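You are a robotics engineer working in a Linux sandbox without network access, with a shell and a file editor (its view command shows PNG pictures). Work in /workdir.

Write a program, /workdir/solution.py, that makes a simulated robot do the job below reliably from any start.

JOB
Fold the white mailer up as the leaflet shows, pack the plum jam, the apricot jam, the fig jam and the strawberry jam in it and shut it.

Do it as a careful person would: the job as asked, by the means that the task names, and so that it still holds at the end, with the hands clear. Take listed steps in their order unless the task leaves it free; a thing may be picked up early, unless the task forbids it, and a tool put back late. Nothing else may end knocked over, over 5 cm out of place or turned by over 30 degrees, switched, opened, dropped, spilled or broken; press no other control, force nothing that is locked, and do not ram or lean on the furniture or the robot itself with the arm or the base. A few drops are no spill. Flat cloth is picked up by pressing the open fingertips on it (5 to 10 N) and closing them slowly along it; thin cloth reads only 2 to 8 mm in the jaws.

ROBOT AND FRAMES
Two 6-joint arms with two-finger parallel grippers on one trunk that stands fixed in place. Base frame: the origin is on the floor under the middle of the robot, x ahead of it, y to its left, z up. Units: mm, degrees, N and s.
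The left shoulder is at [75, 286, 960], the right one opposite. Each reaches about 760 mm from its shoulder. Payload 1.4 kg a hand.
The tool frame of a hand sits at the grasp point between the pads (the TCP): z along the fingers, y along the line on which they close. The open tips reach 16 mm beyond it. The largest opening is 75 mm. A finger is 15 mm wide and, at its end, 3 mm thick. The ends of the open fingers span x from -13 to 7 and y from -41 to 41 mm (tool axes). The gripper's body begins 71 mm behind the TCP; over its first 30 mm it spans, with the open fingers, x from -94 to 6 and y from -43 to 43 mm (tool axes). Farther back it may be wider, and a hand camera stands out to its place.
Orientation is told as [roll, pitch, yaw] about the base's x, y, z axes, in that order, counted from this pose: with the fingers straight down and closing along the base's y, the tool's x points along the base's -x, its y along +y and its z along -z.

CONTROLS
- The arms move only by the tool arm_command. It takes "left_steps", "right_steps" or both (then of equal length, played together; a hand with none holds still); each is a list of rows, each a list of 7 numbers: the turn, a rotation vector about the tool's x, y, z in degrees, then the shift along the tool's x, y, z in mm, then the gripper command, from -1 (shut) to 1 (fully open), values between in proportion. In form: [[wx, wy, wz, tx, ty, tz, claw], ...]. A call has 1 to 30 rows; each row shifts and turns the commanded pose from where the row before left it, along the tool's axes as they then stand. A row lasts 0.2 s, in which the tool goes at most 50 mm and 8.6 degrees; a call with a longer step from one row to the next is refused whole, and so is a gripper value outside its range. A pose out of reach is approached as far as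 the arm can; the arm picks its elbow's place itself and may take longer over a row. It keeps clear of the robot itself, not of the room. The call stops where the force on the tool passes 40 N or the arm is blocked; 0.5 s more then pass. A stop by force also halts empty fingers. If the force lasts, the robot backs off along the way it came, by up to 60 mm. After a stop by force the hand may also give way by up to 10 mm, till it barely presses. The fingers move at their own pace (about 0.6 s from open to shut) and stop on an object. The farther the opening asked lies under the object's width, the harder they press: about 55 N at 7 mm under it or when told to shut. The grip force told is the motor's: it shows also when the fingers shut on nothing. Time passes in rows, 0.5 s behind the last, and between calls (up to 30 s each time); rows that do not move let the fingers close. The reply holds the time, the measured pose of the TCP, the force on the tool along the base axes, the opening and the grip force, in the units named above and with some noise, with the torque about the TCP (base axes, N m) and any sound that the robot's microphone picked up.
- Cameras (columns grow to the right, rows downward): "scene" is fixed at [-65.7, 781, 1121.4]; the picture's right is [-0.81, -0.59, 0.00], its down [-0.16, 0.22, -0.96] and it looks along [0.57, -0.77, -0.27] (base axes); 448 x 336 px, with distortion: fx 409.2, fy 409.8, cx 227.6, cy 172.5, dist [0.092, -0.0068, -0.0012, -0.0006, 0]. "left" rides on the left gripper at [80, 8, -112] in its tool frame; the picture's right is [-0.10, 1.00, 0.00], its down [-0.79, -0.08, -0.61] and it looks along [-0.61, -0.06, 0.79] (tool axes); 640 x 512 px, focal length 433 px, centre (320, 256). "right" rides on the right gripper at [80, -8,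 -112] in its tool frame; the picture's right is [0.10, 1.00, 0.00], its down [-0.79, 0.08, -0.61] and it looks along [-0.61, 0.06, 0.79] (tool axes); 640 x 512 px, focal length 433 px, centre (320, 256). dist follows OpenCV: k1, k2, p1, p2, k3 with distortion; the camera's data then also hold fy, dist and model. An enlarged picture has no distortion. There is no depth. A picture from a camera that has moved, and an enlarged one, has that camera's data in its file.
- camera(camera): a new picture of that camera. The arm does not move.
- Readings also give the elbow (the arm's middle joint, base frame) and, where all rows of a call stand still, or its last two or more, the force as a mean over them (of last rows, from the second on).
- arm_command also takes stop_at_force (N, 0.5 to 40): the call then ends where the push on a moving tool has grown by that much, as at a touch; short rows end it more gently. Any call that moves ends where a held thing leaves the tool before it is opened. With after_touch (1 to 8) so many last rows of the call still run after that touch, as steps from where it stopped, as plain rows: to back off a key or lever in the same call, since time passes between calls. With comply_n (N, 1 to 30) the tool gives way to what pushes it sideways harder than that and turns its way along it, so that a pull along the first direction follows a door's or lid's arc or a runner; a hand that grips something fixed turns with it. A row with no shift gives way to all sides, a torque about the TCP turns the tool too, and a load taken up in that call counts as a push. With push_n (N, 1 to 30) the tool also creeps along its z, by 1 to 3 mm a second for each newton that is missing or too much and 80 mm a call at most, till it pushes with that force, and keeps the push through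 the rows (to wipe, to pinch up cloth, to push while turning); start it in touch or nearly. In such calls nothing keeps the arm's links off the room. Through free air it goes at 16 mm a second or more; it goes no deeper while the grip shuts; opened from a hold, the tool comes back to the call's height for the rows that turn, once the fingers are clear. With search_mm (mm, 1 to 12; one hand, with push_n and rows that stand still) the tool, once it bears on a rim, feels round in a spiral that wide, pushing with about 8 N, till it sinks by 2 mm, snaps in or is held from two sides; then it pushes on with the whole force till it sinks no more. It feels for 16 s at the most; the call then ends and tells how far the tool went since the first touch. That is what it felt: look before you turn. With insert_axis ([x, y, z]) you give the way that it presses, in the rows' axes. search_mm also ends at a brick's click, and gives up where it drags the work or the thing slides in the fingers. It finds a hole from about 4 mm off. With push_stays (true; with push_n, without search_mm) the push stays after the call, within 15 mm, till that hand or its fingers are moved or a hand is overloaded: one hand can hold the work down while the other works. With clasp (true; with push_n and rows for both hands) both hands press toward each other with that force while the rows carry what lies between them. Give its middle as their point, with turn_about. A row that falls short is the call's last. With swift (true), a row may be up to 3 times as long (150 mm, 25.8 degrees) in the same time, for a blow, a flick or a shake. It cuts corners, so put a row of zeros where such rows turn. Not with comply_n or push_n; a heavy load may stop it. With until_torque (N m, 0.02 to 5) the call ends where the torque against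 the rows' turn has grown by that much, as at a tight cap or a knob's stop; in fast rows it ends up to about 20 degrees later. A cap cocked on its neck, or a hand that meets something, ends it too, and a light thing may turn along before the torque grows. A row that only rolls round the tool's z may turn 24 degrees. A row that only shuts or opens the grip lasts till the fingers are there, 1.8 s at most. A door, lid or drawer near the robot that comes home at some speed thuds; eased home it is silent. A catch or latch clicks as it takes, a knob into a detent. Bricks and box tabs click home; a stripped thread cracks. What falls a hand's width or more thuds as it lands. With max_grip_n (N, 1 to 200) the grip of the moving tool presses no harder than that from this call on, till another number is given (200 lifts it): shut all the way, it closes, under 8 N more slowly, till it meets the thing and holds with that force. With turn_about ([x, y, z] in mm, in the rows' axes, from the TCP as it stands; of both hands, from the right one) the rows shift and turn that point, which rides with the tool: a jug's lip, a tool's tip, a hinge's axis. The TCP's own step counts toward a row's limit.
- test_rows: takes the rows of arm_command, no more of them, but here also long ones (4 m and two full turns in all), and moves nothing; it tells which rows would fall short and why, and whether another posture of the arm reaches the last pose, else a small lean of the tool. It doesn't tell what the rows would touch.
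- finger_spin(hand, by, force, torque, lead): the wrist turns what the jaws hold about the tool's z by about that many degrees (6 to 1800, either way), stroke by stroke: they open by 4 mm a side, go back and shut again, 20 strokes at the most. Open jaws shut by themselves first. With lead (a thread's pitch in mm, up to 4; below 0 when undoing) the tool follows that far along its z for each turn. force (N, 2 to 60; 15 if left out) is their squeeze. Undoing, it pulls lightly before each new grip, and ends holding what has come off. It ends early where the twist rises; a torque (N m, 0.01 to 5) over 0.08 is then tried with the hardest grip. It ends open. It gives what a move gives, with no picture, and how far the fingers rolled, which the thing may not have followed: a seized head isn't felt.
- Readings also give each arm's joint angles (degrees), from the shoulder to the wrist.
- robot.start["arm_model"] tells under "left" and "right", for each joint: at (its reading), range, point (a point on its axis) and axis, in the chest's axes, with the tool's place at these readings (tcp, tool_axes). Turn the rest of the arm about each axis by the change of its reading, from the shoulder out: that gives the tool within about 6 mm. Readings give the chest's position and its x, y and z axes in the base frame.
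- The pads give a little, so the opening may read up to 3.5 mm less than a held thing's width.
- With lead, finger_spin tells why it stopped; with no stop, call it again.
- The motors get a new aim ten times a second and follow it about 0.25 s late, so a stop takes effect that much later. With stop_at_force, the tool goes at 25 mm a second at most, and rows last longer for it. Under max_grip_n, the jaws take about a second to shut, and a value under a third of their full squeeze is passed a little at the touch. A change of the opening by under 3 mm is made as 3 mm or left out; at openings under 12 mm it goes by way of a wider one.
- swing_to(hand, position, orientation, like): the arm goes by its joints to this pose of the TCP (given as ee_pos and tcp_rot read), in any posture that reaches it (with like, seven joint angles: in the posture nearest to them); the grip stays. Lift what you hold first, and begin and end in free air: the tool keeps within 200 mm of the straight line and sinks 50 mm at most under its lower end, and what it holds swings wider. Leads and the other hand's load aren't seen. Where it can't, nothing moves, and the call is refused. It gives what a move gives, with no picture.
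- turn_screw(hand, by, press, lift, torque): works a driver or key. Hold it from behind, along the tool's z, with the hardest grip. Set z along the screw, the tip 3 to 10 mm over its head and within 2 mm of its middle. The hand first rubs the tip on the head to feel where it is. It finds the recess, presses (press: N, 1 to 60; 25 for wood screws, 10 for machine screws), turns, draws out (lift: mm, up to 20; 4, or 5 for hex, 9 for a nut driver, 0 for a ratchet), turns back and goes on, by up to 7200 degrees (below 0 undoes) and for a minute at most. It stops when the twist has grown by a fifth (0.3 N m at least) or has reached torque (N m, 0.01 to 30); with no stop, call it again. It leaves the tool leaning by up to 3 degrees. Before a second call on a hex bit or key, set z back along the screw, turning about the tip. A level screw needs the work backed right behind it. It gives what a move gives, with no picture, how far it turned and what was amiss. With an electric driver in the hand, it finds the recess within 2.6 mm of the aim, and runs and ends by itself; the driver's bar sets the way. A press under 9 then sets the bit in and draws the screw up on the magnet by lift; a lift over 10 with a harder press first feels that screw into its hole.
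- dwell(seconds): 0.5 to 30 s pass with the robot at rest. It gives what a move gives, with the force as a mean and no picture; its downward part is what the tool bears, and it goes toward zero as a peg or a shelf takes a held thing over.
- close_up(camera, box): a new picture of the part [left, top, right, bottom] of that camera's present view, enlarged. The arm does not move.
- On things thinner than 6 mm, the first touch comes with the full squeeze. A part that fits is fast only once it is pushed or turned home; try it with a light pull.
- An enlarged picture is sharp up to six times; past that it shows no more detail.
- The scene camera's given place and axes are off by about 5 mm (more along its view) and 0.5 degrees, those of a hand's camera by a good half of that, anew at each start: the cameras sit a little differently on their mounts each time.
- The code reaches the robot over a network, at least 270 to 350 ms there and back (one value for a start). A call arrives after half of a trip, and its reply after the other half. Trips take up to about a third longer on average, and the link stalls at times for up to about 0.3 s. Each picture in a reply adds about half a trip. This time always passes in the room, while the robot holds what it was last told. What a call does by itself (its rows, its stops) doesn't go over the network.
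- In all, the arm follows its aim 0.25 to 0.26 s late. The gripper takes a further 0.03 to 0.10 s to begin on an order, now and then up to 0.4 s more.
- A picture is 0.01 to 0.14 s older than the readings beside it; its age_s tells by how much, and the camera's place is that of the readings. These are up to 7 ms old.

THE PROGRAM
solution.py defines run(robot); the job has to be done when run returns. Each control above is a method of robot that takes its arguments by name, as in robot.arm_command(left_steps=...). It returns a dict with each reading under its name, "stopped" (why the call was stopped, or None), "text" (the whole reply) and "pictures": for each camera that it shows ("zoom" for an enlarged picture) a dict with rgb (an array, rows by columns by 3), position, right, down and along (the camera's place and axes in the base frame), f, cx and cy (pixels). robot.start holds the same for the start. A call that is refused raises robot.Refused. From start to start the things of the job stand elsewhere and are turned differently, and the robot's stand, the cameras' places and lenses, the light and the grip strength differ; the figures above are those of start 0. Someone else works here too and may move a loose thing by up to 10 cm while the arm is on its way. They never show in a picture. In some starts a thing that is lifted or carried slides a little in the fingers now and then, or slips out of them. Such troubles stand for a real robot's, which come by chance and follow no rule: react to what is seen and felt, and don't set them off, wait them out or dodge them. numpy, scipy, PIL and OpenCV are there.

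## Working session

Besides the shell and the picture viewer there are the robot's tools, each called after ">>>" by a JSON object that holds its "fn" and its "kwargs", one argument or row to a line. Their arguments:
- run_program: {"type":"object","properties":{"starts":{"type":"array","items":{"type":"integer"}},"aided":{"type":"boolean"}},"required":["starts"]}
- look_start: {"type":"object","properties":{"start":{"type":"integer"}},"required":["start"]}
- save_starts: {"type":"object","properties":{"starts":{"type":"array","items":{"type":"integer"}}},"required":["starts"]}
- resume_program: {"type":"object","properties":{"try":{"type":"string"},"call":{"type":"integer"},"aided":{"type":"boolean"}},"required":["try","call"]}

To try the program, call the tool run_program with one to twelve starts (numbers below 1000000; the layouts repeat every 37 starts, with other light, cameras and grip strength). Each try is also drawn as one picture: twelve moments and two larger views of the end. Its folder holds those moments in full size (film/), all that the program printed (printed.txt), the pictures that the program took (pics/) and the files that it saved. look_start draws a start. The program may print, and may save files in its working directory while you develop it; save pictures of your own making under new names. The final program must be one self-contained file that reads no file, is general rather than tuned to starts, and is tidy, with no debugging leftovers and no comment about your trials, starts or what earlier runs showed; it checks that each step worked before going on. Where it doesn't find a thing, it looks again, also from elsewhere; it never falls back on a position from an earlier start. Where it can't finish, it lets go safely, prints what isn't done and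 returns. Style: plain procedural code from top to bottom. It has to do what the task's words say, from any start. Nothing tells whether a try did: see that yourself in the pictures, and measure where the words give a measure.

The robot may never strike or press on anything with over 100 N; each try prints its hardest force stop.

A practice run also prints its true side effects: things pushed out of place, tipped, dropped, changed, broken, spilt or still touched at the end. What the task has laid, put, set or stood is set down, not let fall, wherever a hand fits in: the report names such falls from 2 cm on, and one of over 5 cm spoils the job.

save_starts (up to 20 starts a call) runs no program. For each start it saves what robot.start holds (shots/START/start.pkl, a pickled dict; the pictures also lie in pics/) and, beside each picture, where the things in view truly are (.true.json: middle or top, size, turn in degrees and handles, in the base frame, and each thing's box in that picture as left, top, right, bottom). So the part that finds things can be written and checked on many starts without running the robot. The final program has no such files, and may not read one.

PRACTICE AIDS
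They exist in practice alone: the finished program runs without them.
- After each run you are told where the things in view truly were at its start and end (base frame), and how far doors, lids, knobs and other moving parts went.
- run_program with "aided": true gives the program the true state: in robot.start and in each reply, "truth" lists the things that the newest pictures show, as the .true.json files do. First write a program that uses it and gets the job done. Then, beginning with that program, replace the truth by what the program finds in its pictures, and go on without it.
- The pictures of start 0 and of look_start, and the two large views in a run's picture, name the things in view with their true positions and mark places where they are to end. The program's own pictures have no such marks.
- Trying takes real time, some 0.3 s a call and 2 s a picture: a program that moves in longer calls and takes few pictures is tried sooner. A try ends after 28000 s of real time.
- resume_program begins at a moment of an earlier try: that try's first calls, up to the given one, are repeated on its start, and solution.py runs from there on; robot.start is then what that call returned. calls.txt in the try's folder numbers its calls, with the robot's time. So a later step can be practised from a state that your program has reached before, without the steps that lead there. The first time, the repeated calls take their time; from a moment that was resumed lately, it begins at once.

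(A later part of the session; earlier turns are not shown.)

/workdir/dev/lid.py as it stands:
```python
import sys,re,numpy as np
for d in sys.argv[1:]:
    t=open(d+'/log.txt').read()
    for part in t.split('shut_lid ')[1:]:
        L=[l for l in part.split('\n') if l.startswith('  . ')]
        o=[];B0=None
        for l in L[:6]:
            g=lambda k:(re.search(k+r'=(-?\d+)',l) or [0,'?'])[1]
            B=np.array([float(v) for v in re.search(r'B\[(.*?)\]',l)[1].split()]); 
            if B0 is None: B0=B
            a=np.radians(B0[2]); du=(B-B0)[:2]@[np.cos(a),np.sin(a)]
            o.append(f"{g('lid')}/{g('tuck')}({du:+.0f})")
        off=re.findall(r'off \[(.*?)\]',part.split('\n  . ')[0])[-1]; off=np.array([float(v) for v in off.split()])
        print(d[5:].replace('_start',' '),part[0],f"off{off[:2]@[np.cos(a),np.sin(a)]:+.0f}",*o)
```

```bash
cd /workdir; cat src/h_pack.py
```

```text
# ---------------------------------------------------------------- packing

def jar_point(place, R, grip, shut):
    """A way point with the pads round this point of a jar's axis."""
    return aim((place - R @ [-3, 0, 6], R), grip, shut=shut)


def seat_point(slant, seat, z, grip=44, shut=True):
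    """The jar over its seat in the mailer; on its way down it keeps off the back wall."""
    u = seat[0] - 12 * (seat[0] > 0 and z > 15)
    return jar_point(world([u, seat[1], CARD + 31 + z]), box_frame(S.x)[1] @ tool_axes(0, 0, slant), grip, shut)


def slants(seat):
    """The slants that the hand may have at a seat, with their cost. At the back row it needs more to clear the lid's wings."""
    best, under = (34, 2) if seat[0] > 0 else (22, 4)
    return [(max((best - slant) / under, (slant - best) / 4), slant) for slant in range(14, 47, 4)]


def plan_packing():
    plans = [easiest('right', seat_point, slants(seat), lambda P: [P(seat, 0), P(seat, 80)]) for seat in SEATS]
    return SimpleNamespace(score=min(plan_lid().score + 5, *(plan.score for plan in plans)))


def plan_jar(jar, seat):
    def point(option, z, grip=44, shut=True):
        azimuth = outward('right', jar) + option[1]
        return jar_point(jar + (z - 15) * UP, tool_axes(azimuth, azimuth, option[0]), grip, shut)

    options = [(cost + abs(yaw) / 15, (slant, yaw)) for cost, slant in slants(seat) for yaw in (0, -20, 20, -40, 40)]
    return easiest('right', point, options, lambda P: [P(0, 62), P(80, 62)],
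                   further=lambda P: [seat_point(P.args[0][0], seat, z) for z in (0, 80)])


def holds_jar():
    return 38 < gap('right') < 50


def set_down(point):
    """Lowers the jar by point(height) till something bears it, and opens the jaws."""
    move('right', [point(14)], 12, 2)
    free = S.reading['right_contact_force'][2]
    for z in (10, 7, 4, 1, -1.5, -4, -6.5):
        move('right', [point(z)], 4, 2)
        if S.reading['right_contact_force'][2] > free + 7:
            break
    S.carrying = False
    move('right', [point(z + 1, 54, False)], 15, 2, 200)
    move('right', [point(14, 54, False), point(75, 54, False)], 15, 2)


def carry(source, target, travel):
    """Takes the jar at source(0) and, after travel, sets it down at target(0); if that fails it puts the jar back."""
    move('right', [source(45, 62, False), source(0, 62, False)], 15, 1, 200)
    move('right', [source(0)], 15, 3, 35)
    if not holds_jar():
        raise Upset('the jaws missed the jar')
    S.carrying = True
    try:
        move('right', [source(80)], 15, 0)
        travel()
        if not holds_jar():
            raise Upset('the jar has slipped out')
        move('right', [target(70), target(16)], 12, 0)
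        set_down(target)
    except Upset:
        if S.carrying and holds_jar():
            move('right', [shifted(S.aim['right'], UP * max(source(80).p[2] - S.aim['right'].p[2], 0))], 15)
            go('right', source(80))
            set_down(source)
        raise
    finally:
        S.carrying = False


def free_spot():
    """A bare place on the table that is handy for the right arm."""
    spots = np.array(list(product(np.arange(S.edge + 60, 600, 15), S.tray[0][1] + np.arange(-30, 300, 15), [TABLE])))
    gaps = np.minimum(to_things(spots), cdist(spots, card_points(S.x)).min(axis=1) - 30)
    return spots[np.argmax(np.minimum(gaps, 75) - np.abs(np.linalg.norm(spots[:, :2] - [60, -300], axis=1) - 400) / 5)]


def stand_up(jar):
    """Grips a lying jar aslant from its lid's end and stands it on a free spot.

    Where the hand cannot get at that end, it lays the jar on the spot with the lid turned toward the arm.
    """
    spot, S.fetching = free_spot(), jar[:2]

    def lying(azimuth):
        return rot(azimuth * UP) @ rot([0, 90, 0])

    def source(option, z, grip=44, shut=True):
        flip, slant, roll, _ = option
        R = lying(jar[3]) @ rot(roll * UP) @ tool_axes(flip, 0, slant)
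        return jar_point(jar[:3] + 3 * heading(jar[3]) + (z + 2) * UP, R, grip, shut)

    def target(option, z, grip=44, shut=True):
        flip, slant, _, turn = option
        azimuth = outward('right', spot) + turn
        axes, height = (rot(azimuth * UP), 26) if slant < 60 else (lying(azimuth + 180), 24)
        return jar_point(spot + (height + z) * UP, axes @ tool_axes(flip, 0, slant), grip, shut)

    options = [(10 * (slant > 60) + abs(roll) / 15 + abs(turn) / 45, (flip, slant, roll, turn)) for flip in (0, 180)
               for slant in (42, 48, 54, 70, 90, 110, 128) for roll in range(-45, 46, 15) for turn in range(-90, 91, 30)]
    plan = easiest('right', source, options, lambda P: [P(0, 62), P(80, 62), target(P.args[0], 0), target(P.args[0], 80)])
    if plan.score <= -15:
        raise Unfinished('a fallen jar cannot be reached')
    go('right', shifted(plan.point(35, 75, False), -45 * plan.point(0).R[:, 2]), rest=2)
    score, seen = lying_near(look('right'), jar, 15, 15)
    if score > 0.4:
        jar[:] = seen
    carry(plan.point, partial(target, plan.option), lambda: go('right', target(plan.option, 80)))


def gather_jars():
    """Finds the jars that are not packed yet, and stands up one that has fallen over."""
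    check_seats()
    for _ in range(4):
        views = find_jars()
        if len(S.jars) >= len(S.free):
            return
        stand_up(find_fallen_jar(views))
    raise Unfinished('a fallen jar cannot be stood up')


def pack_jar(_):
    """Takes the farthest jar and stands it on the next free seat, the back row first."""
    if len(S.jars) < len(S.free):
        return gather_jars()
    if S.free == SEATS:
        placed_for(PACKING_PLACE, plan_packing, 105)
    S.jars.sort(key=lambda jar: np.linalg.norm(jar - [60, -300]))
    S.fetching = S.jars.pop()
    jar, seat = np.array([*S.fetching, JAR_TOP]), S.free[0]
    plan = plan_jar(jar, seat)
    over_seat = partial(seat_point, plan.option[0], seat)
    park('left')
    go('right', plan.point(60, 75, False), rest=2)
    lid = lid_near(look('right'), jar)
    if lid is None:
        raise Upset('the jar is no longer there')
    jar[:] = lid
    carry(plan.point, over_seat, lambda: approach('right', lambda: over_seat(80)))
    if not lids_in(look('right'), world([*seat, 0]), 22):
        raise Upset('the jar does not stand on its seat')
    S.free = S.free[1:]
    if not S.free:
        check_seats()


def pack():
    until(lambda: not S.free, pack_jar, 'not all the jars are in the mailer', 16)


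# ---------------------------------------------------------------- shutting

# Points of the frame that is printed on the outside of the lid, each with the way across its line.
FRAME = np.array([(220, v, -CARD / 2, 1, 0, 0) for v in range(-55, 56, 3)]
                 + [(u, 66 * s, -CARD / 2, 0, 1, 0) for u in range(170, 211, 4) for s in (1, -1)])

LID_POSTURES = [(abs(slant) / 5 + abs(v) / 20, (flip, slant, v))
                for flip in (1, -1) for slant in range(-40, 41, 8) for v in (-20, 0, 20)]
# How the tuck flap is pinched in and lowered behind the front wall: the lid's angle, where it is touched, and the tuck's crease.
TUCKING = [(120, 72, 70), (121, 70, 90), (123, 68, 110), (126, 66, 125), (130, 66, 133), (140, 66, 133), (150, 66, 132),
           (158, 66, 121)]


def lid_point(option, angle, radius, tilt=0, force=0, out=0, ahead=0, grip=75, tuck=None):
    """A way point with one fingertip on the lid, which stands at this angle to the level; 180 is shut.

    With tuck, the other fingertip is on the tuck flap and holds its crease at that angle.
    """
    flip, slant, v = option

    def along(direction):
        return np.array([cos(direction), 0, sin(direction)])

    hinge = np.array([57.5, v, 64.5])
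    tip = hinge + radius * along(angle) + (1.4 + out) * along(angle - 90) + ahead * along(270 - tilt)
    if tuck is not None:
        span = (hinge + 110.5 * along(angle) + np.interp(tuck, [70, 130], [44, 35]) * along(angle + tuck)
                + 1.4 * along(angle + tuck - 90) - tip)
        tilt, grip = np.degrees(np.arctan2(span[2], -span[0])), min(np.linalg.norm(span), 75)
    return at(tip, rot([0, tilt, 0]) @ rot([slant, 0, 0]) @ tool_axes(90 * flip), grip, -flip, force * along(angle + 90))


def plan_lid():
    start = min(90 + fold('lid'), 50)
    return easiest('left', lid_point, LID_POSTURES,
                   lambda P: [P(start, 122, 40, 0, 9, -60), P(start, 122, 40, 0, 9, 24), P(180, 95, out=115)],
                   further=lambda P: [P(50, 112, 40, ahead=24), P(90, 92, 27), P(120, 74, tuck=52), P(158, 66, tuck=117),
                                      P(180, 95, -8)])


def frame_support(x, view):
    """How well the frame that is printed on the lid shows where this state has it."""
    steps = np.arange(-4.0, 4.1, 0.5)
    points = (FRAME[:, None, :3] + steps[:, None] * FRAME[:, None, 3:]).reshape(-1, 3)
    pixels = project(view, camera_pose(x, view), on_panels(panel_poses(x), np.full(len(points), family('lid')[0]), points))
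    bright = sample(view.tones[..., 0], pixels).reshape(len(FRAME), -1)
    line = np.clip((np.minimum(bright[:, :-8], bright[:, 8:]) - bright[:, 4:-4]) / 0.1, 0, 1) * (1 - 0.25 * np.abs(steps[4:-4]))
    return np.sum((line.max(axis=1) - 0.2) * sample(view.clear, pixels).reshape(len(FRAME), -1).min(axis=1))


def check_lid():
    """Sees how far the lid is shut. That takes several views, as a lid that is shut shows few edges of its own.

    Between the views the lid counts as standing, so that the hand keeps clear of it.
    """
    angles, scores = np.r_[-80.0:70:3, 70:94], []
    expect(FOLD['lid'], 25, 50)
    for view in views_of('left', world([0, 0, 40]), [(*posture[:3], posture[3] + 30) for posture in SURVEY]):
        expect(FOLD['lid'], 88, 40)
        if see(view):
            states = [np.where(np.arange(len(S.x)) == FOLD['lid'], angle, S.x) for angle in angles]
            scores.append([support(x, view) + 4 * frame_support(x, view) for x in states])
        if len(scores) == 3:
            return expect(FOLD['lid'], angles[np.argmax(np.sum(scores, axis=0))], 2)
        expect(FOLD['lid'], 25, 50)
    raise Upset('the lid cannot be made out')


def reopen_lid():
    """Pushes a half-open lid back by the edge of its tuck flap, which gives both creases their spring again."""
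    def point(option, u, z):
        flip, slant, v = option
        return at([u, v, z], rot([0, 30, 0]) @ rot([slant, 0, 0]) @ tool_axes(90 * flip))

    P = easiest('left', point, LID_POSTURES, lambda P: [P(-105, 170), P(-105, 118)],
                further=lambda P: [P(55, 118), P(-40, 175)]).point
    approach('left', lambda: P(-105, 170))
    doubt([FOLD['lid'], FOLD['tuck']], 35)
    move('left', [P(-105, 118), P(55, 118), P(55, 118), P(-60, 118), P(-75, 175)], 12, 2)
    for name, angle in (('lid', 10), ('tuck', 75)):
        expect(FOLD[name], angle, 20)
    survey('left', ['lid'])


def shut_lid(_):
    """Hooks the lid, swings it over, guides the tuck flap in behind the front wall and presses the lid home.

    The tuck flap loses its spring if it is pinched far, so it is pinched harder only after it has missed.
    """
    if 22 < fold('lid') < 70:
        S.extra_pinch = min(S.extra_pinch + 5, 15)
        reopen_lid()
    if fold('lid') <= 22:
        square_wings()
    P, start = plan_lid().point, 90 + fold('lid')
    if start < 50:
        approach('left', lambda: P(start, 122, 40, 0, 9, -60))
        move('left', [P(start, 122, 40, 0, 9, 24), P(start, 112, 40, 0, ahead=24)], 15)
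        move('left', [P(angle, 112, 40, ahead=24) for angle in np.linspace(start, 50, 5)], 12)
    else:
        approach('left', lambda: P(start, 92, np.interp(start, [60, 90, 125, 160], [38, 27, 27, -8]), 0, 12, -80))
    doubt(FOLD['lid'], 50)
    if start < 160:
        first = np.clip(start + 2, 120, 140)
        swung = [P(angle, 93, tilt) for angle, tilt in ((60, 38), (75, 32), (90, 27), (105, 26), (116, 32)) if angle > start - 15]
        move('left', swung + [P(first, 74, tuck=52)], 11)
        tucking = [P(max(angle, first), radius, tuck=tuck + S.extra_pinch * (tuck > 120)) for angle, radius, tuck in TUCKING]
        move('left', tucking[:5], 6, 3)
        move('left', tucking[5:], 6, 2)
        if lag('left') > 24:
            raise Upset('the lid has caught on something')
        move('left', [P(163, 70, -17, 3, grip=51), P(167, 77, -10, 4, grip=61)], 6, 0)
    move('left', [P(170, 85, -8, 4), P(175, 92, -8, 6)], 8, 2)
    move('left', [P(181, 95, -8, 12)], 8, 3)
    move('left', [P(180, 95, -8, 0, 10), P(180, 95, -8, 0, 70), P(180, 95, 0, 0, 115)], 12, 2)
    check_lid()


def shut():
    until(lambda: fold('lid') > 88.5, shut_lid, 'the lid does not stay shut', 7)


# ---------------------------------------------------------------- the job

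def begin(robot):
    S.robot, S.reading = robot, robot.start
    begin_estimate()
    S.joints, S.way = {hand: read_joints(hand) for hand in SIDE}, {hand: np.zeros(6) for hand in SIDE}
    S.aim = {hand: aim(true_pose(hand), 75) for hand in SIDE}
    S.command, S.reckoned, S.holding, S.locked, S.pressed = {}, {}, {}, set(), set()
    S.edge, S.far, S.tray, S.jars, S.fetching = 140, 2000, None, [], np.zeros(2)
    S.free, S.carrying, S.clicked, S.pushed, S.extra_pinch = SEATS, False, False, False, 0
    for hand in SIDE:
        forget_aim(hand)


def find_things(_):
    """Finds the blank, the table's edge and the jars, and learns the errors of the arms on the way."""
    locate(LIKELY)
    for hand in SIDE:
        calibrate(hand)
    S.edge = find_table_edge()
    S.far = max(card_points(S.x)[:, 0].max() + 25, S.edge + 445)
    find_tray()


def look_round():
    until(lambda: S.tray is not None, find_things, 'the arms cannot look round', 3)


def run(robot):
    begin(robot)
    steps = [(look_round, 'finding the things'), (fold_up, 'folding the mailer up'), (pack, 'packing the jars'),
             (shut, 'shutting the lid')]
    try:
        while steps:
            steps[0][0]()
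            steps.pop(0)
    except (Upset, Unfinished, robot.Refused) as trouble:
        print(f'Stopped because {trouble}. Not done: ' + ', '.join(what for _, what in steps) + '.')
    clear_hands()
```

```bash
cd /workdir; cat src/d_move.py
```

```text
# ---------------------------------------------------------------- moving

def aim(pose, grip, force=(0, 0, 0), off=(0, 0, TIP), shut=False):
    """A way point: the true pose, the opening, and the force to give there at a point of the tool.

    With shut the jaws are told to close all the way, and the opening is the one that they should stop at.
    """
    return SimpleNamespace(p=np.asarray(pose[0], float), R=pose[1], grip=grip, force=np.asarray(force, float),
                           off=np.asarray(off, float), shut=shut)


def at(point, axes, grip=0.0, finger=0, force=(0, 0, 0), shut=False):
    """A way point told in the mailer's frame: where the fingertips are, or the inner edge of one of them."""
    A = box_frame(S.x)[1]
    R = A @ axes
    off = [0, finger * (grip / 2 + 0.7), TIP]
    return aim((world(point) - R @ off, R), grip, A @ np.asarray(force, float), off, shut)


def on(panel, angles, point, axes, grip, force=(0, 0, 0), shut=False):
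    """A way point that rides with a panel when the creases stand at these angles; told as for the flat blank."""
    R, t = panel_frames({**folds(S.x), **angles})[panel]
    return at(t + R @ np.asarray(point, float), R @ axes, grip, 0, force, shut)


def shifted(point, shift):
    return aim((point.p + shift, point.R), point.grip, shut=point.shut)


def take_reading(reply):
    """Keeps a reply, and follows the way that each joint last moved and what that does to its play."""
    S.reading = reply
    S.clicked |= 'click' in reply['text']
    for hand in SIDE:
        q = read_joints(hand)
        kept = np.ones(len(S.x))
        kept[ARM[hand][PLAY]] = np.exp(-np.abs(q - S.joints[hand]) / 30)
        S.x = S.x * kept
        S.P = S.P * np.outer(kept, kept) + np.diag((1 - kept ** 2) * PLAY_SPREAD ** 2)
        S.way[hand] = np.clip(S.way[hand] + (q - S.joints[hand]) / 0.4, -1, 1)
        S.joints[hand] = q


def felt(hand):
    return np.linalg.norm(S.reading[hand + '_contact_force'])


def squeeze(hand):
    return S.reading[hand + '_finger_force']


def lag(hand):
    return np.linalg.norm(true_pose(hand)[0] - S.aim[hand].p)


def forget_aim(hand):
    """After a stop the commanded pose is no longer known, and is reckoned from the readings."""
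    q = read_joints(hand)
    p, _, points, axes = chain(hand, q)
    load = torques(points, axes, p, S.reading[hand + '_contact_force']) + axes @ S.reading[hand + '_ft_torque']
    S.command[hand], S.reckoned[hand] = chain(hand, q - MOTOR_GIVE * load)[:2], True
    S.aim[hand] = aim(true_pose(hand), S.aim[hand].grip, shut=S.aim[hand].shut)


def claw(point):
    return -1.0 if point.shut else float(np.clip(point.grip / 37.5 - 1, -1, 1))


def rows_through(hand, points):
    """Rows for arm_command, with the arm's errors and its give under each point's force allowed for."""
    rows, way, last = [], S.way[hand], joints_for(hand, S.aim[hand].p, S.aim[hand].R)[0]
    for point in points:
        q = joints_for(hand, point.p, point.R)[0]
        way, last = np.clip(way + (q - last) / 0.4, -1, 1), q
        give = np.degrees(torques(*chain(hand, q)[2:], point.p + point.R @ point.off, point.force) / JOINT_STIFFNESS)
        p, R = chain(hand, q - joint_error(S.x, hand, gravity(hand, q), way) + give + FRICTION_LAG * way)[:2]
        p0, R0 = S.command[hand]
        turn, shift = rot_vector(R0.T @ R), p - p0
        count = int(max(np.linalg.norm(turn) / 8.5, np.linalg.norm(shift) / 49)) + 1
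        for k in range(count):
            rows.append([*(turn / count).tolist(), *((R0 @ rot(turn * k / count)).T @ shift / count).tolist(), claw(point)])
        S.command[hand], S.aim[hand] = (p, R), point
    return rows


def between(last, points, step):
    """The way points with straight steps of at most this length filled in."""
    out = []
    for point in points:
        turn = rot_vector(last.R.T @ point.R)
        count = int(max(np.linalg.norm(point.p - last.p) / step, np.linalg.norm(turn) / min(7, step / 2),
                        np.linalg.norm(point.force - last.force) / 3)) + 1
        for share in np.arange(1, count + 1) / count:
            p, grip, force, off = (a + (b - a) * share for a, b in (
                (last.p, point.p), (last.grip, point.grip), (last.force, point.force), (last.off, point.off)))
            out.append(aim((p, last.R @ rot(turn * share)), grip, force, off, point.shut))
        last = point
    return out


def within_reach(hand, point):
    """The way point, drawn in a little toward the shoulder if it would straighten the elbow."""
    q, spare = joints_for(hand, point.p, point.R)
    shoulder, _, wrist = chain(hand, q)[2][1:4]
    p = point.p + np.clip(SPARE - spare, 0, 15) * (shoulder - wrist) / np.linalg.norm(shoulder - wrist)
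    if margin(hand, p, point.R) < -1:
        raise Upset('a way point is out of reach')
    return aim((p, point.R), point.grip, point.force, point.off, point.shut)


def send(rows, grip_limit=None):
    """Runs these rows of each hand."""
    limit = {'max_grip_n': grip_limit} if grip_limit else {}
    take_reading(S.robot.arm_command(**{hand + '_steps': own for hand, own in rows.items()}, **limit))
    for hand in SIDE:
        if S.reading['stopped'] or f'{hand} hand out of reach' in S.reading['text']:
            forget_aim(hand)


def drive(ways, step=30.0, rest=1, grip_limit=None):
    """Takes one hand or both through their way points, with some rows of rest at the end.

    A hand that holds the mailer down takes up its push again after a stop. Card that comes out of the jaws is no
    reason to give up, as long as no jar is being carried.
    """
    ways = {hand: [within_reach(hand, point) for point in between(S.aim[hand], points, step)] for hand, points in ways.items()}
    count = max(map(len, ways.values())) + rest
    ways = {hand: points + points[-1:] * (count - len(points)) for hand, points in ways.items()}
    done = 0
    while done < count:
        for hand, point in S.holding.items():
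            if hand not in ways and S.aim[hand] is not point:
                send({hand: rows_through(hand, [point])})
        rows = {hand: rows_through(hand, points[done:done + 24])[:30] for hand, points in ways.items()}
        length, aims = max(map(len, rows.values())), dict(S.aim)
        send({hand: own + [[0.0] * 6 + own[-1][6:]] * (length - len(own)) for hand, own in rows.items()}, grip_limit)
        row = re.search(r'stopped in row (\d+).*left the tool', S.reading['text'])
        if row and not S.carrying:
            done += max(int(row[1]) - 1, 1)
        elif S.reading['stopped'] or any(np.linalg.norm(S.aim[hand].p - aims[hand].p) > 20 for hand in ways):
            raise Upset('the arm was stopped')
        else:
            done += 24


def move(hand, points, step=30.0, rest=1, grip_limit=None):
    drive({hand: points}, step, rest, grip_limit)


def set_jaws(hand, opening):
    """Moves the jaws alone."""
    last = S.aim[hand]
    S.aim[hand] = aim((last.p, last.R), opening, last.force, last.off)
    send({hand: [[0.0] * 6 + [claw(S.aim[hand])]] * 7}, 200)


# ---------------------------------------------------------------- choosing postures and ways

def card_points(x):
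    return on_panels(panel_poses(x), SPOTS[:, 0].astype(int), np.c_[SPOTS[:, 1:], np.zeros(len(SPOTS))])


def bulks(hand, points):
    return np.vstack([bulk(hand, point.p, point.R, point.grip) for point in points])


def to_things(points):
    """How far these points are from the robot's stand, the leaflet, the tray and the jars.

    The leaflet may be anywhere beyond the blank, except where a jar is being fetched from.
    """
    height = points[:, 2] - TABLE
    gaps = [np.maximum(points[:, 0] - 130, height - 130),
            np.maximum(S.far + 0.3 * height - points[:, 0], 110 - np.linalg.norm(points[:, :2] - S.fetching, axis=1))]
    if S.tray is not None:
        gaps.append(np.maximum(np.abs((points - S.tray[0]) @ S.tray[1])[:, :2].max(axis=1) - 90, height - 12))
    gaps += [np.maximum(np.linalg.norm(points[:, :2] - jar, axis=1) - 28, height - 56) for jar in S.jars]
    return np.min(gaps, axis=0)


def room(hand, point, card, other=None, first=FINGERS):
    """The room that the hand has at a way point. The fingers may touch the card unless first is 0.

    Where the hand presses down, how far that is from the table's edge counts as room too.
    """
    balls = bulk(hand, point.p, point.R, point.grip)
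    places, gaps = balls[:, :3], to_things(balls[:, :3])
    gaps[first:] = np.min([gaps[first:], places[first:, 2] - TABLE - 2, cdist(places[first:], card).min(axis=1)], axis=0)
    if other is not None:
        gaps = np.minimum(gaps, (cdist(places, other[:, :3]) - other[:, 3]).min(axis=1) - 32)
    pressing = [point.p[0] + point.R[0] @ [point.off[0], s * point.grip / 2, point.off[2]] - S.edge
                for s in (1, -1) if point.force[2] < -10]
    return min([np.min(gaps - balls[:, 3]), *pressing])


def easiest(hand, point, options, keys, other=None, further=lambda P: []):
    """Plans a stroke: of the (cost, option) pairs it takes the one whose key way points are best reached and have room.

    point(option, ...) makes the stroke's way points; keys and further list some, given that function with the option
    filled in. At the further ones the card will have moved. A score of 14 is the best; under 0 the stroke may well fail.
    """
    card, best = card_points(S.x), (-15.0, 0, options[0][1])
    for cost, option in sorted(options, key=lambda pair: pair[0]):
        if 14 - cost <= best[0]:
            break
        P, reach, tight = partial(point, option), 14, 0
        checks = [(key, card) for key in keys(P)] + [(key, [[0, 0, 0]]) for key in further(P)]
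        for key, _ in checks:
            spare = margin(hand, key.p, key.R)
            reach = min(reach, spare - 3 * max(4 - spare, 0))
            if reach - cost <= best[0]:
                break
        for key, obstacle in checks:
            if reach + tight - cost <= best[0]:
                break
            tight = min(tight, room(hand, key, obstacle, other) - 8)
        if reach + tight - cost > best[0]:
            best = (reach + tight - cost, cost, option)
    P = partial(point, best[2])
    return SimpleNamespace(hand=hand, score=best[0] + 0.6 * best[1], option=best[2], point=P,
                           bulk=bulks(hand, keys(P) + further(P)))


def other_hand(hand):
    return bulks(OTHER[hand], [S.aim[OTHER[hand]]])


def swing(hand, start, end):
    """Way points that turn the joints evenly from one way point to another."""
    first, last = joints_for(hand, start.p, start.R)[0], joints_for(hand, end.p, end.R)[0]
    count = int(np.abs(last - first).max() / 5) + 1
    return [aim(chain(hand, q)[:2], end.grip, shut=end.shut) for q in np.linspace(first, last, count + 1)[1:-1]] + [end]


def settle(hand, p, R):
    """Has the robot itself take the arm to this pose of its readings, in the usual posture; the command is then known."""
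    like = np.insert(joints_for(hand, p, R)[0], 2, 0)
    try:
        take_reading(S.robot.swing_to(hand=hand, position=p.tolist(), orientation=roll_pitch_yaw(R).tolist(), like=like.tolist()))
    except S.robot.Refused:
        return
    S.command[hand], S.reckoned[hand] = (p, R), False
    if S.reading['stopped']:
        forget_aim(hand)


def home(hand):
    return aim((np.array([290, 470 * SIDE[hand], 980]), tool_axes(10 * SIDE[hand])), 75)


def go(hand, point, rest=1):
    """Goes through free air to a way point, by as high a way as it takes to keep clear, or else round by its resting place."""
    start, card, other, ways = S.aim[hand], card_points(S.x), other_hand(hand), []
    need = min(20, *(room(hand, end, card, other, 0) - 2 for end in (start, point)))
    for lift in (0, 40, 80, 130):
        ends = [shifted(end, UP * min(lift, max(TABLE + 90 + lift - end.p[2], 0))) for end in (start, point)]
        if lift == 0 or all(margin(hand, end.p, end.R) >= min(margin(hand, low.p, low.R), 3)
                            for end, low in zip(ends, (start, point))):
            way = [ends[0], *swing(hand, *ends), point] if lift else swing(hand, start, point)
            ways.append((min(room(hand, step, card, other, 0) for step in way), way))
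            if ways[-1][0] >= need:
                break
    else:
        aside = aim((home(hand).p, home(hand).R), point.grip, shut=point.shut)
        way = swing(hand, start, aside) + swing(hand, aside, point)
        ways.append((min(need, *(room(hand, step, card, other, 0) for step in way)) - 8, way))
    move(hand, max(ways, key=lambda pair: pair[0])[1], rest=rest)
    if S.reckoned[hand]:
        settle(hand, *S.command[hand])


def park(hand):
    if np.linalg.norm(S.aim[hand].p - home(hand).p) > 30:
        go(hand, home(hand))


def withdraw(hand):
    """Lets go of whatever the hand is at, and draws it back along its fingers and up; a straight elbow is bent first."""
    S.holding.pop(hand, None)
    for _ in range(3):
        if S.reading[hand + '_joint angles'][3] < 20:
            p, R = true_pose(hand)
            settle(hand, p + 90 * UP - 70 * heading(outward(hand, p)), R)
        last = S.aim[hand] = aim(true_pose(hand), gap(hand))
        if last.p[2] > TABLE + 165:
            return
        eased = aim((last.p + 2 * UP, last.R), min(last.grip + 16, 75))
        back = shifted(eased, 35 * UP - 35 * last.R[:, 2])
        high = shifted(back, UP * max(TABLE + 170 - back.p[2], 0))
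        try:
            return move(hand, [eased] * 4 + [point for point in (back, high) if margin(hand, point.p, point.R) > 0], 12, 1, 200)
        except Upset:
            pass
```

```bash
cd /workdir; cat src/f_place.py; grep -n "def approach" -A32 src/e_find.py
```

```text
# ---------------------------------------------------------------- trying again, and putting the mailer where a stroke can be done

# The flaps that can be raised from flat: a point on the crease, the way that the flap lies from there, and its depth.
FLAPS = {('wing', 1): ((186, 76.7), 90, 51.8), ('wing', -1): ((186, -76.7), -90, 51.8), 'tuck': ((231, 0), 0, 56),
         'front': ((-57.5, 0), 180, 62.5), ('inner', 1): ((0, 158), 90, 58), ('inner', -1): ((0, -158), -90, 58)}
WINGS = [('wing', 1), ('wing', -1)]


def clear_hands():
    for hand in sorted(SIDE, key=lambda hand: hand in S.holding):
        withdraw(hand)


def recover():
    """After an upset: lets go, and sees how things stand."""
    doubt(BOX, (10, 10, 4))
    unsure = [name for name in CREASES if spread(name) > 20]
    for search in [partial(survey, hand, unsure) for hand in SIDE] + [lambda: locate([S.x[BOX[:2]], *LIKELY])] * 2:
        try:
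            clear_hands()
            return search()
        except Upset:
            pass


def until(done, stroke, what, tries=4, passable=lambda: False):
    """Repeats a stroke, which is told the number of the try, till its work is seen to be done, or in the end passable."""
    for attempt in range(tries):
        if done():
            return
        try:
            stroke(attempt)
        except Upset:
            recover()
    if not done() and not passable():
        raise Unfinished(what)


def moved_with(points, place):
    """Where points that ride with the mailer come to when it is put at this place: x, y and azimuth."""
    return (points - box_frame(S.x)[0]) @ rot((place[2] - S.x[BOX[2]]) * UP).T + [*place[:2], TABLE]


def leeway(card, place, inset):
    """How far the mailer would be from other things at this place, and from coming within inset of the table's edge."""
    return min(to_things(moved_with(card, place)).min(), place[0] - S.edge - inset + 8)


def route(target):
    """Places for the mailer on its way to the target, bulging out where the straight way is not clear."""
    start, card, routes = S.x[BOX], card_points(S.x), []
    way = np.array([*(target - start)[:2], wrapped(target[2] - start[2])])
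    shares = np.linspace(0, 1, int(max(abs(way[2]) / 8, np.linalg.norm(way[:2]) / 30)) + 3)[:, None]
    for bulge in ((0, 0), (0, 40), (-40, 0), (40, 0), (-40, 50), (40, 50), (0, 90), (-50, 100), (50, 100)):
        places = start + shares * way + sin(180 * shares) * [*bulge, 0]
        routes.append((min(5, *(leeway(card, place, 30) for place in places[1:-1])) - np.hypot(*bulge) / 50, places))
    return max(routes, key=lambda pair: pair[0])[1]


def handles():
    """The flaps that stand firmly enough to drag the mailer by, as long as it is empty."""
    names = ['front'] if fold('back') > 20 else [*WINGS, 'front', 'tuck']
    return [name for name in names if 55 < fold(name) < 115 and S.free == SEATS]


def plan_slide(shift):
    def point(option, z=0, force=0, share=0):
        spot, yaw, lean = option
        azimuth = outward('left', world([*spot, 0])) - S.x[BOX[2]] + yaw
        result = at([*spot, CARD + z], tool_axes(azimuth, azimuth, lean), 70, 0, [0, 0, -force])
        result.p += share * shift
        return result

    options = [(abs(yaw) / 20 + abs(lean - 15) / 8 + np.hypot(spot[0] - 50, spot[1]) / 40, (spot, yaw, lean))
               for spot in product((50, 0, -35), (0, 45, -45)) for yaw in (0, -30, 30) for lean in (5, 15, 25, 35)]
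    return easiest('left', point, options, lambda P: [P(0, 14), P(90)], further=lambda P: [P(0, 14, 1), P(90, 0, 1)])


def slide(target):
    """Presses the open fingertips on the flat blank and slides it toward a place; it follows them most of the way."""
    shift = np.array([*(target - S.x[BOX[:2]]), 0])
    P = plan_slide(shift).point
    approach('left', lambda: P(90))
    move('left', [P(12), P(-1), P(0, 14)], 15, 2)
    way = [P(0, 14, 1), P(4, 0, 1), P(90, 0, 1)]
    S.x[BOX] += 0.7 * shift
    doubt(BOX, (30, 30, 10))
    move('left', way, 10)
    survey('left')


def plan_drag(hand, name, places):
    """Plans a drag through these places, or only through the first ones if the hand cannot follow so far.

    While they are open, the jaws stand wider by as much as the flap overhangs its crease.
    """
    crease, out, depth = FLAPS[name]
    angle = fold(name)

    def point(option, z=0, grip=2, shut=False, place=None):
        flip, slant, _ = option
        overhang = min(depth * cos(angle), 31) * (grip > 2)
        result = at(np.array([*crease, 22 + z]) + overhang / 2 * heading(out),
                    rot(slant * heading(out)) @ tool_axes(out + 90 * flip), grip + abs(overhang), shut=shut)
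        if place is not None:
            result.p, result.R = moved_with(result.p, place), rot((place[2] - S.x[BOX[2]]) * UP) @ result.R
        return result

    counts = {max(int(len(places) * share), 2) for share in (1, 0.75, 0.5, 0.3)}
    options = [(20 * (1 - count / len(places)) + abs(slant) / 6, (flip, slant, count))
               for flip in (1, -1) for slant in range(-36, 37, 6) for count in counts]
    plan = easiest(hand, point, options, lambda P: [P(0, 44), P(65, 44)],
                   further=lambda P: [P(z, place=place) for place in places[P.args[0][2] - 1:0:-2] for z in (0, 65)])
    plan.name = name
    return plan


def drag(target):
    """Drags the mailer by a standing flap toward a place, as far as one grip allows."""
    places = route(target)
    plan = max((plan_drag(hand, name, places) for hand in SIDE for name in handles()),
               key=lambda plan: plan.score + 3 * (plan.hand == 'left'))
    hand, P, places = plan.hand, plan.point, places[1:plan.option[2]]
    approach(hand, lambda: P(65, 44))
    move(hand, [P(0, 44)], 15)
    move(hand, [P(shut=True)], 15, 5, 30)
    if gap(hand) < 1.2:
        doubt(FOLD[plan.name], 25)
        raise Upset('the jaws missed the flap')
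    doubt(BOX, (30, 30, 10))
    move(hand, [P(2, shut=True, place=place) for place in places], 12, 2)
    S.x[BOX] = places[-1]
    move(hand, [P(), P(0, 40), P(0, 40), P(65, 44)], 15, 2, 200)
    check(hand, {})


def better_place(usual, planner, inset):
    """A place near the usual one at which the planner's strokes score well, or None if the present one will do."""
    x, card = S.x, card_points(S.x)
    usual = np.array([max(usual[0], S.edge + inset), *usual[1:]])

    def remoteness(place):
        return np.linalg.norm(np.array([*(place - usual)[:2], wrapped(place[2] - usual[2])]) / [45, 55, 18])

    def merit(place):
        S.x = x.copy()
        S.x[BOX] = place
        score = min(planner().score, 11)
        S.x = x
        return score - remoteness(place)

    best, target = merit(x[BOX]) + 2.5 + min(leeway(card, x[BOX], inset), 0), None
    for steps in (product(range(-120, 121, 30), range(-120, 161, 40), range(-60, 61, 15)),
                  product((-15, 0, 15), (-20, 0, 20), (-7, 0, 7))):
        for place in sorted((usual if target is None else target) + np.array(list(steps)), key=remoteness):
            if 11 - remoteness(place) > best and remoteness(place) < max(6 - best / 2, 3) and leeway(card, place, inset) >= 7:
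                best, target = max((best, target), (merit(place), place), key=lambda pair: pair[0])
    return target


def push_tray():
    """Pushes the tray a little way off, with the open fingertips at its rim."""
    middle, axes = S.tray
    azimuth = (np.degrees(np.arctan2(axes[1, 0], axes[0, 0])) + 75) % 90 - 75

    def point(lean, ahead, z):
        R = tool_axes(azimuth, azimuth, lean)
        return aim((middle + (ahead - 90) * heading(azimuth) + z * UP - R @ [-7, 0, TIP], R), 70)

    P = easiest('right', point, [(abs(lean - 30) / 5, lean) for lean in range(25, 46, 5)],
                lambda P: [P(-18, 90), P(-18, 20)]).point
    park('left')
    go('right', P(-18, 90))
    S.pushed = True
    move('right', [P(-18, 8), P(-18, 8), P(34, 8), P(34, 8), P(18, 8), P(10, 110)], 8)
    find_tray()


def placed_for(usual, planner, inset=45):
    """The planner's plan, after the mailer has been dragged to a better place for it, or the tray pushed off, if need be."""
    for _ in range(4):
        target = better_place(usual, planner, inset) if handles() else None
        if target is None:
            break
        drag(target)
    plan = planner()
    if plan.score < -4 and not S.pushed and S.free == SEATS and cdist([S.tray[0]], card_points(S.x)).min() < 170:
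        push_tray()
        return placed_for(usual, planner, inset)
    if plan.score <= -15:
        raise Upset('a stroke cannot be reached')
    return plan


72:def approach(hand, start):
73-    """Goes to where a stroke starts, and makes sure from there that the mailer is where it was planned for."""
74-    if OTHER[hand] not in S.holding:
75-        park(OTHER[hand])
76-    planned = start()
77-    go(hand, planned, rest=2)
78-    if not see(look(hand)):
79-        survey(hand)
80-        go(hand, start())
81-    if np.linalg.norm(start().p - planned.p) > 25:
82-        raise Upset('the mailer has been moved')
83-
84-
85-def locate(targets):
86-    """Looks for the mailer at these places, whichever way it may lie, and takes the way that two views bear out best."""
87-    park('right')
88-    for target in targets:
89-        views = list(views_of('left', np.array([*target, TABLE]), [(0, 0, 5, 370), (70, 0, 15, 350)]))
90-        x, P, found = S.x, S.P, [(60, S.x, S.P)]
91-        for azimuth in range(0, 360 * bool(views), 40):
92-            S.x, S.P = x.copy(), P.copy()
93-            expect(BOX, (*target, azimuth), (200, 200, 90))
94-            if fit_view(views[0], 170, 20) > 0.5 and all(fit_view(view, 40, 8) > 0.5 for view in views[1:]):
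95-                found.append((sum(support(S.x, view) for view in views), S.x, S.P))
96-        _, S.x, S.P = max(found, key=lambda fit: fit[0])
97-        if S.x is not x:
98-            S.x[BOX[2]] = wrapped(S.x[BOX[2]])
99-            return
100-    raise Unfinished('the mailer was not found')
101-
102-
103-def calibrate(hand):
104-    """Learns the arm's errors by looking at the flat blank in several postures."""
```

```bash
cd /workdir; cat dev/h.py; cat dev/j.py dev/r.py dev/mk.sh; sed -n '466,492p' runs/111_start271/calls.txt | cut -c1-200
```

```text
# ---- dev harness
import pickle, time, traceback
np.set_printoptions(precision=1,suppress=True,linewidth=220)
LOG=open('log.txt','w')
D=SimpleNamespace(shares=[],n=0,T={},fresh=set(),verbose=True)
def say(*a): print(*a,file=LOG,flush=True)
SHORT={'front wall':'front','back wall':'back','lid':'lid','tuck flap':'tuck'}
for _n,_s in (('left',1),('right',-1)):
    for _a,_b in (('outer wall','outer'),('wall top','top'),('inner wall','inner'),('front ear','front ear'),('back ear','back ear'),('lid wing','wing')): SHORT[f'{_n} {_a}']=(_b,_s)
LONG={v:'white mailer '+k for k,v in SHORT.items()}
def nm(k): return k if isinstance(k,str) else ''.join(w[0] for w in k[0].split())+'.LR'[k[1]]
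def tfolds(): return {SHORT[n[13:]]:t['now'] for n,t in D.T.items() if 'now' in t and n[13:] in SHORT}
def tbox():
    m=D.T.get('white mailer')
    return None if m is None else np.array([*m['centre'][:2],m['yaw']+90])
def tstate():
    m=D.T.get('white mailer')
    if m is None: return ''
    return ' '.join(f'{nm(k)}={v:.0f}' for k,v in tfolds().items() if abs(v)>1.5 and LONG[k] in D.fresh and k not in getattr(S,'locked',()))+f" B{tbox()}"+(f" tilt{m['tilt']} z{m['centre'][2]}" if m['tilt'] else '')
def local(p):
    o,A=box_frame(S.x); return (p-o)@A
class Spy:
    def __init__(s,r): s.r=r; s.Refused=getattr(r,'Refused',Exception); s.start=r.start; s.eat(r.start)
    def eat(s,r):
        if 'truth' in r: D.fresh={t['name'] for t in r['truth']}
        for t in r.get('truth',[]): D.T[t['name']]=t
    def __getattr__(s,k):
        def f(**a):
            try: r=getattr(s.r,k)(**a)
            except s.Refused as e: say('   !! refused',k,str(e)[:200]); raise
            D.n+=1; s.eat(r)
            for l in r['text'].split('\n'):
                if k=='arm_command' and l.strip() and not l.startswith(('left_','right_','chest','clock')) and 'joints allow' not in l and 'stops so far' not in l and ('held thing' not in l or S.carrying): say('   !!',D.n,l[:150],*([r['left_contact_force'],r['right_contact_force']] if 'limit' in l else []))
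            return r
        return f
def st(tag='',*hands):
    o=[]
    for h in hands:
        p,R=true_pose(h); A=box_frame(S.x)[1]
        o+=[h[0],local(p+TIP*R[:,2]).round(),'F',(np.array(S.reading[h+'_contact_force'])@A).round(),'g',gap(h),round(squeeze(h))]
    say('  .',D.n,tag,*o,tstate())
def snap(size=110,at=(0,0,50)):
    print('snap',file=open('snaps.txt','a')); p=D.scene
    d=world(at)-p['position']; u=p['cx']+p['f']*(d@p['right'])/(d@p['along']); v=p['cy']+p['f']*(d@p['down'])/(d@p['along'])
    h=size*p['f']/(d@p['along'])
    S.robot.close_up(camera='scene',box=[int(max(0,u-h*4/3)),int(max(0,v-h)),int(min(448,u+h*4/3)),int(min(336,v+h))])
def checkpoint(name):
    pickle.dump(({k:v for k,v in vars(S).items() if k!='robot'},vars(D)),open(f'cp_{name}.pkl','wb'))
def resume(robot,tr,name):
    a,b=pickle.load(open(f'/workdir/runs/{tr}/cp_{name}.pkl','rb'))
    S.pressed=set(WINGS); vars(S).update(a); vars(D).update(b); S.robot=Spy(robot)
def _safe(f,/,*a,**k):
    try: f(*a,**k)
    except Exception: say('   ?? harness',traceback.format_exc()[-300:])
def _wrap(name,before=None,after=None):
    f=globals()[name]
    def g(*a,**k):
        if before: _safe(before,*a,**k)
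        r=f(*a,**k)
        if after: _safe(after,r,*a,**k)
        return r
    globals()[name]=g
def _desc(a):
    if isinstance(a,SimpleNamespace): return f"{a.hand[0]} {a.score:.0f} {np.round(a.option,0).tolist() if not any(isinstance(o,tuple) for o in np.atleast_1d(np.array(a.option,object))) else [o if isinstance(o,tuple) else round(o) for o in a.option]}"
    return nm(a) if isinstance(a,tuple) and isinstance(a[0],str) else str(a)
def _title(n):
    def f(*a,**k):
        if not S.holding and not S.carrying: checkpoint(D.n)
        say(f"== {D.n} t{S.reading.get('clock',0):.0f}",n,*map(_desc,[*a,*k.values()]),S.x[BOX].round())
    return f
for _n in 'slide drag lift_flap fold_flap press_flap hold_down grip_wall raise_front_wall raise_back_wall fold_ear roll_over latch close_side pack_jar square_wing reopen_lid shut_lid recover find_jars check_seats push_tray stand_up fold_up pack shut'.split(): _wrap(_n,_title(_n))
def _looked(v,hand):
    if v is not None: pickle.dump((dict(vars(v),tones=None,clear=None),S.x,S.P,tbox(),tfolds(),D.T),open(f'v{D.n:03d}.pkl','wb'))
_wrap('look',None,_looked)
_wrap('fit_view',None,lambda r,*a,**k: D.shares.append(round(float(r),2)))
def _bf0(v,*a): D.shares=[]; D.l0=local(true_pose(v.hand)[0]); D.unsure=[n for n in CREASES if spread(n)>3]
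def _bf1(r,v,*a):
    T=tfolds(); say('  fit',D.n,v.hand[0],D.shares,'' if r else 'FAILED','moved',(local(true_pose(v.hand)[0])-D.l0).round(),*(['off',(S.x[BOX]-tbox()).round()] if tbox() is not None else []),
        *[f"{nm(n)}={fold(n):.0f}~{spread(n):.0f}/{T.get(n,np.nan):.0f}{'' if LONG[n] in D.fresh else '?'}"+('WRONG' if LONG[n] in D.fresh and spread(n)<5 and abs(T[n]-fold(n))>6 else '') for n in CREASES if n in D.unsure or (LONG[n] in D.fresh and abs(T.get(n,0)-fold(n))>6 and n not in S.locked)])
_wrap('best_fit',_bf0,_bf1)
_wrap('drive',None,lambda r,ways,*a,**k: st('',*[h for h in ways if S.aim[h].p[2]<TABLE+getattr(D,"zlog",130) or S.carrying]) if any(S.aim[h].p[2]<TABLE+getattr(D,"zlog",130) for h in ways) or S.carrying else None)
_wrap('set_jaws',None,lambda r,h,*a,**k: st('jaws',h))
_wrap('lids_in',None,lambda r,*a,**k: say('  lids',D.n,*[l.round() for l in r],'true',*[np.array(t['centre']) for n,t in D.T.items() if n.endswith(' jam') and 'goal' not in n and n in D.fresh]))
_wrap('lying_near',None,lambda r,v,j,h,t: h and say('  lying',D.n,round(r[0],2),r[1].round(),*[(t['centre'],t['tilt']) for n,t in D.T.items() if n.endswith(' jam') and 'goal' not in n and n in D.fresh and t['tilt']]))
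_wrap('check_seats',None,lambda r: say('  free',S.free))
_wrap('lid_near',None,lambda r,*a: say('  lid near',r))
_wrap('carry',lambda s,*a: say('  carry',s.args))
_wrap('table_edge_in',None,lambda r,v: say('  edge in',D.n,v.hand[0],r))
_wrap('locate',None,lambda r,*a: say('  located',D.n,S.x[BOX],tstate()))
_wrap('find_table_edge',None,lambda r,*a: say('  edge',r))
_wrap('check_lid',None,lambda r: say('  lid seen at',fold('lid'),tstate()))
def _ups(s,*a): Exception.__init__(s,*a); say('   !! UPSET',D.n,*a,'in',[f.name for f in traceback.extract_stack()[-8:-1] if f.name not in('g','<lambda>')])
Upset.__init__=_ups
Unfinished.__init__=lambda s,*a:(Exception.__init__(s,*a),say('   !! UNFINISHED',D.n,*a))[0]
_run=run
def run(robot):
    D.scene={k:v for k,v in robot.start['pictures']['scene'].items() if k!='rgb'}
    try: _run(Spy(robot))
    except Exception: say('   !! ERROR',traceback.format_exc())
    say('== end',D.n,S.reading.get('clock'),tstate())
BATCHES=['093','097']
def job():
    S.fetching=np.zeros(2); S.free=SEATS[S.packed:]
    if fold('back')<20:
        S.jars=[]
        for k in range(6):
            views=find_jars()
            if len(S.jars)>=4: break
            try: stand_up(find_fallen_jar(views))
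            except Upset: clear_hands()
    else:
        pack(); shut()
    clear_hands()

import glob as _g
def auto_resume(robot):
    for f in sorted(_g.glob('/workdir/runs/*/cp_*.pkl'),reverse=True):
        if not f.split('/')[3][:3] in BATCHES: continue
        n=int(f.split('cp_')[1][:-4]) if f.split('cp_')[1][:-4].isdigit() else -1
        a,b=pickle.load(open(f,'rb')); r=a['reading']
        if abs(r.get('clock',0)-robot.start['clock'])<3 and all(np.allclose(r[h+'_ee_pos'],robot.start[h+'_ee_pos'],atol=1.0) for h in SIDE):
            vars(S).update(a); vars(D).update(b); S.robot=Spy(robot); say('resumed',f); return
    raise SystemExit('no checkpoint')
def run(robot):
    auto_resume(robot)
    try: job()
    except Exception: say('   !! ERROR',traceback.format_exc()[-600:])
    say('== end',D.n,S.reading.get('clock'),tstate())
#!/bin/bash
cd /workdir; cat src/[a-y]_*.py dev/h.py "$@" > solution.py; python3 -m py_compile solution.py
466 1229.3 s camera
467 1236.0 s arm_command
468 1238.4 s arm_command
469 1242.1 s arm_command
470 1242.4 s camera
471 1249.5 s arm_command
472 1250.5 s arm_command
473 1250.9 s camera
474 1254.1 s arm_command
475 1257.0 s arm_command
476 1261.0 s arm_command
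477 1265.3 s arm_command
478 1268.8 s arm_command
479 1271.1 s arm_command
480 1273.1 s arm_command
481 1275.2 s arm_command
482 1279.7 s arm_command
483 1282.6 s arm_command
484 1282.9 s camera
485 1288.4 s arm_command
486 1288.7 s camera
487 1296.3 s arm_command
488 1298.8 s arm_command
489 1299.1 s camera
490 1304.8 s arm_command
491 1305.1 s camera
492 1311.6 s arm_command
```

```bash
cd /workdir; python3 dev/lid.py runs/111_start* runs/109_start*; for s in 273 274 275; do echo $s; grep '!!' runs/111_start$s/log.txt | grep -v click | cut -c1-220; done
```

```text
111 257 0 off+6 -74/74(+0) 50/116(+5) 76/101(+7) 80/98(+8) 90/89(+7) 92/88(+7)
111 259 0 off+1 -76/74(+0) 49/123(+0) 68/116(+5) 79/99(+5) 90/90(+5) 92/88(+5)
111 267 0 off-4 -69/66(+0) 50/109(+4) 72/105(+7) 79/99(+7) 89/91(+7) 92/88(+7)
111 269 0 off-1 -73/69(+0) 48/118(+3) 74/105(+5) 79/99(+9) 89/90(+7) 92/88(+7)
111 270 0 off+6 -63/65(+0) 50/113(+7) 76/104(+10) 82/96(+10) 91/89(+9) 92/88(+9)
111 271 0 off+8 -74/69(+0) 52/100(+14) 77/84(+14) 82/65(+15) 87/45(+15) 88/27(+15)
111 271 1 off+7
111 271 2 off+7
111 271 3 off+7
111 271 4 off+7
111 271 5 off+7
111 271 6 off+8
111 272 0 off+10 -73/76(+0) 49/127(-1) 68/119(+6) 80/98(+6) 91/88(+5) 92/88(+5)
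111 273 0 off-4 -74/70(+0) 48/114(+7) 74/105(+8) 80/98(+10) 90/90(+10) 92/88(+10)
111 274 0 off+10 -75/73(+0) 51/107(+9) 76/101(+10) 81/97(+10) 90/89(+8) 92/88(+8)
111 275 0 off+6 -72/69(+0) 52/115(+8) 73/119(+9) 82/96(+10) 91/88(+9) 92/88(+9)
111 276 0 off+1 -73/67(+0) 43/122(+3) 70/113(+4) 78/99(+7) 89/90(+6) 92/88(+6)
111 277 0 off+4 -70/73(+0) 49/118(+4) 75/109(+6) 79/99(+6) 91/89(+6) 92/88(+6)
109 241 0 off-13 -75/76(+0) 49/113(+5) 75/102(+5) 79/99(+5) 89/91(+5) 92/88(+5)
109 246 0 off+6 -74/67(+0) 50/114(+8) 75/101(+9) 81/98(+10) 91/89(+9) 92/88(+8)
109 247 0 off-6 -72/69(+0) 49/116(+5) 74/103(+5) 79/99(+8) 90/90(+8) 92/88(+8)
109 248 0 off+6 -72/69(+0) 50/117(+5) 75/102(+7) 80/98(+7) 89/90(+6) 92/88(+6)
109 249 0 off+10 -73/70(+0) 48/110(+5) 72/103(+7) 79/99(+10) 88/91(+8) 92/88(+8)
109 250 0 off+2 -78/64(+0) 45/126(+5) 68/120(+8) 78/100(+8) 90/90(+8) 92/88(+8)
109 251 0 off+5 -79/66(+0) 43/129(+8) 69/118(+10) 77/100(+11) 88/92(+10) 92/88(+10)
109 252 0 off+9 -75/58(+0) 45/124(+5) 71/114(+9) 78/99(+11) 90/90(+10) 92/88(+10)
109 253 0 off+7 -72/76(+0) 48/124(+0) 72/114(+4) 80/98(+5) 89/91(+4) 91/88(+4)
109 254 0 off+14 -78/56(+0) 48/123(+3) 74/109(+7) 79/99(+12) 89/91(+10) 92/88(+10)
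109 255 0 off-6 -76/74(+0) 52/107(+8) 60/104(+12) 81/67(+13) 86/50(+13) 87/32(+13)
109 255 1 off-7 53/101(+0) 76/86(+0) 82/69(+1) 86/52(+1) 87/32(+1)
109 255 2 off-5 51/122(+0) 75/105(+0) 82/97(+2) 91/88(+1) 92/88(+1)
109 256 0 off+4 -74/68(+0) 50/108(+7) 74/101(+8) 81/98(+8) 90/90(+8) 92/88(+8)
273
   !! 336 left hand out of reach, approached as far as the arm can: row 1 (row 1: the arm can't take that pose from this posture; short by 0.0 mm and 3.0 degree
   !! 339 stopped in row 4 (left hand): the force on the tool passed its limit at 55 N (the readings are from after the stop); the commanded pose is now the mea [-5.8, 0.2, 13.0] [0.8, 0.1, 0.2]
   !! UPSET 339 the arm was stopped in ['close_side', 'latch', 'press_wall', 'move', 'drive']
274
   !! 210 stopped in row 2 (right hand): the force on the tool passed its limit at 40 N (the readings are from after the stop); the commanded pose is now the me [0.2, 0.1, 1.3] [-1.0, -0.2, 8.3]
   !! UPSET 210 the arm was stopped in ['fold_up', 'until', 'raise_back_wall', 'move', 'drive']
275
```

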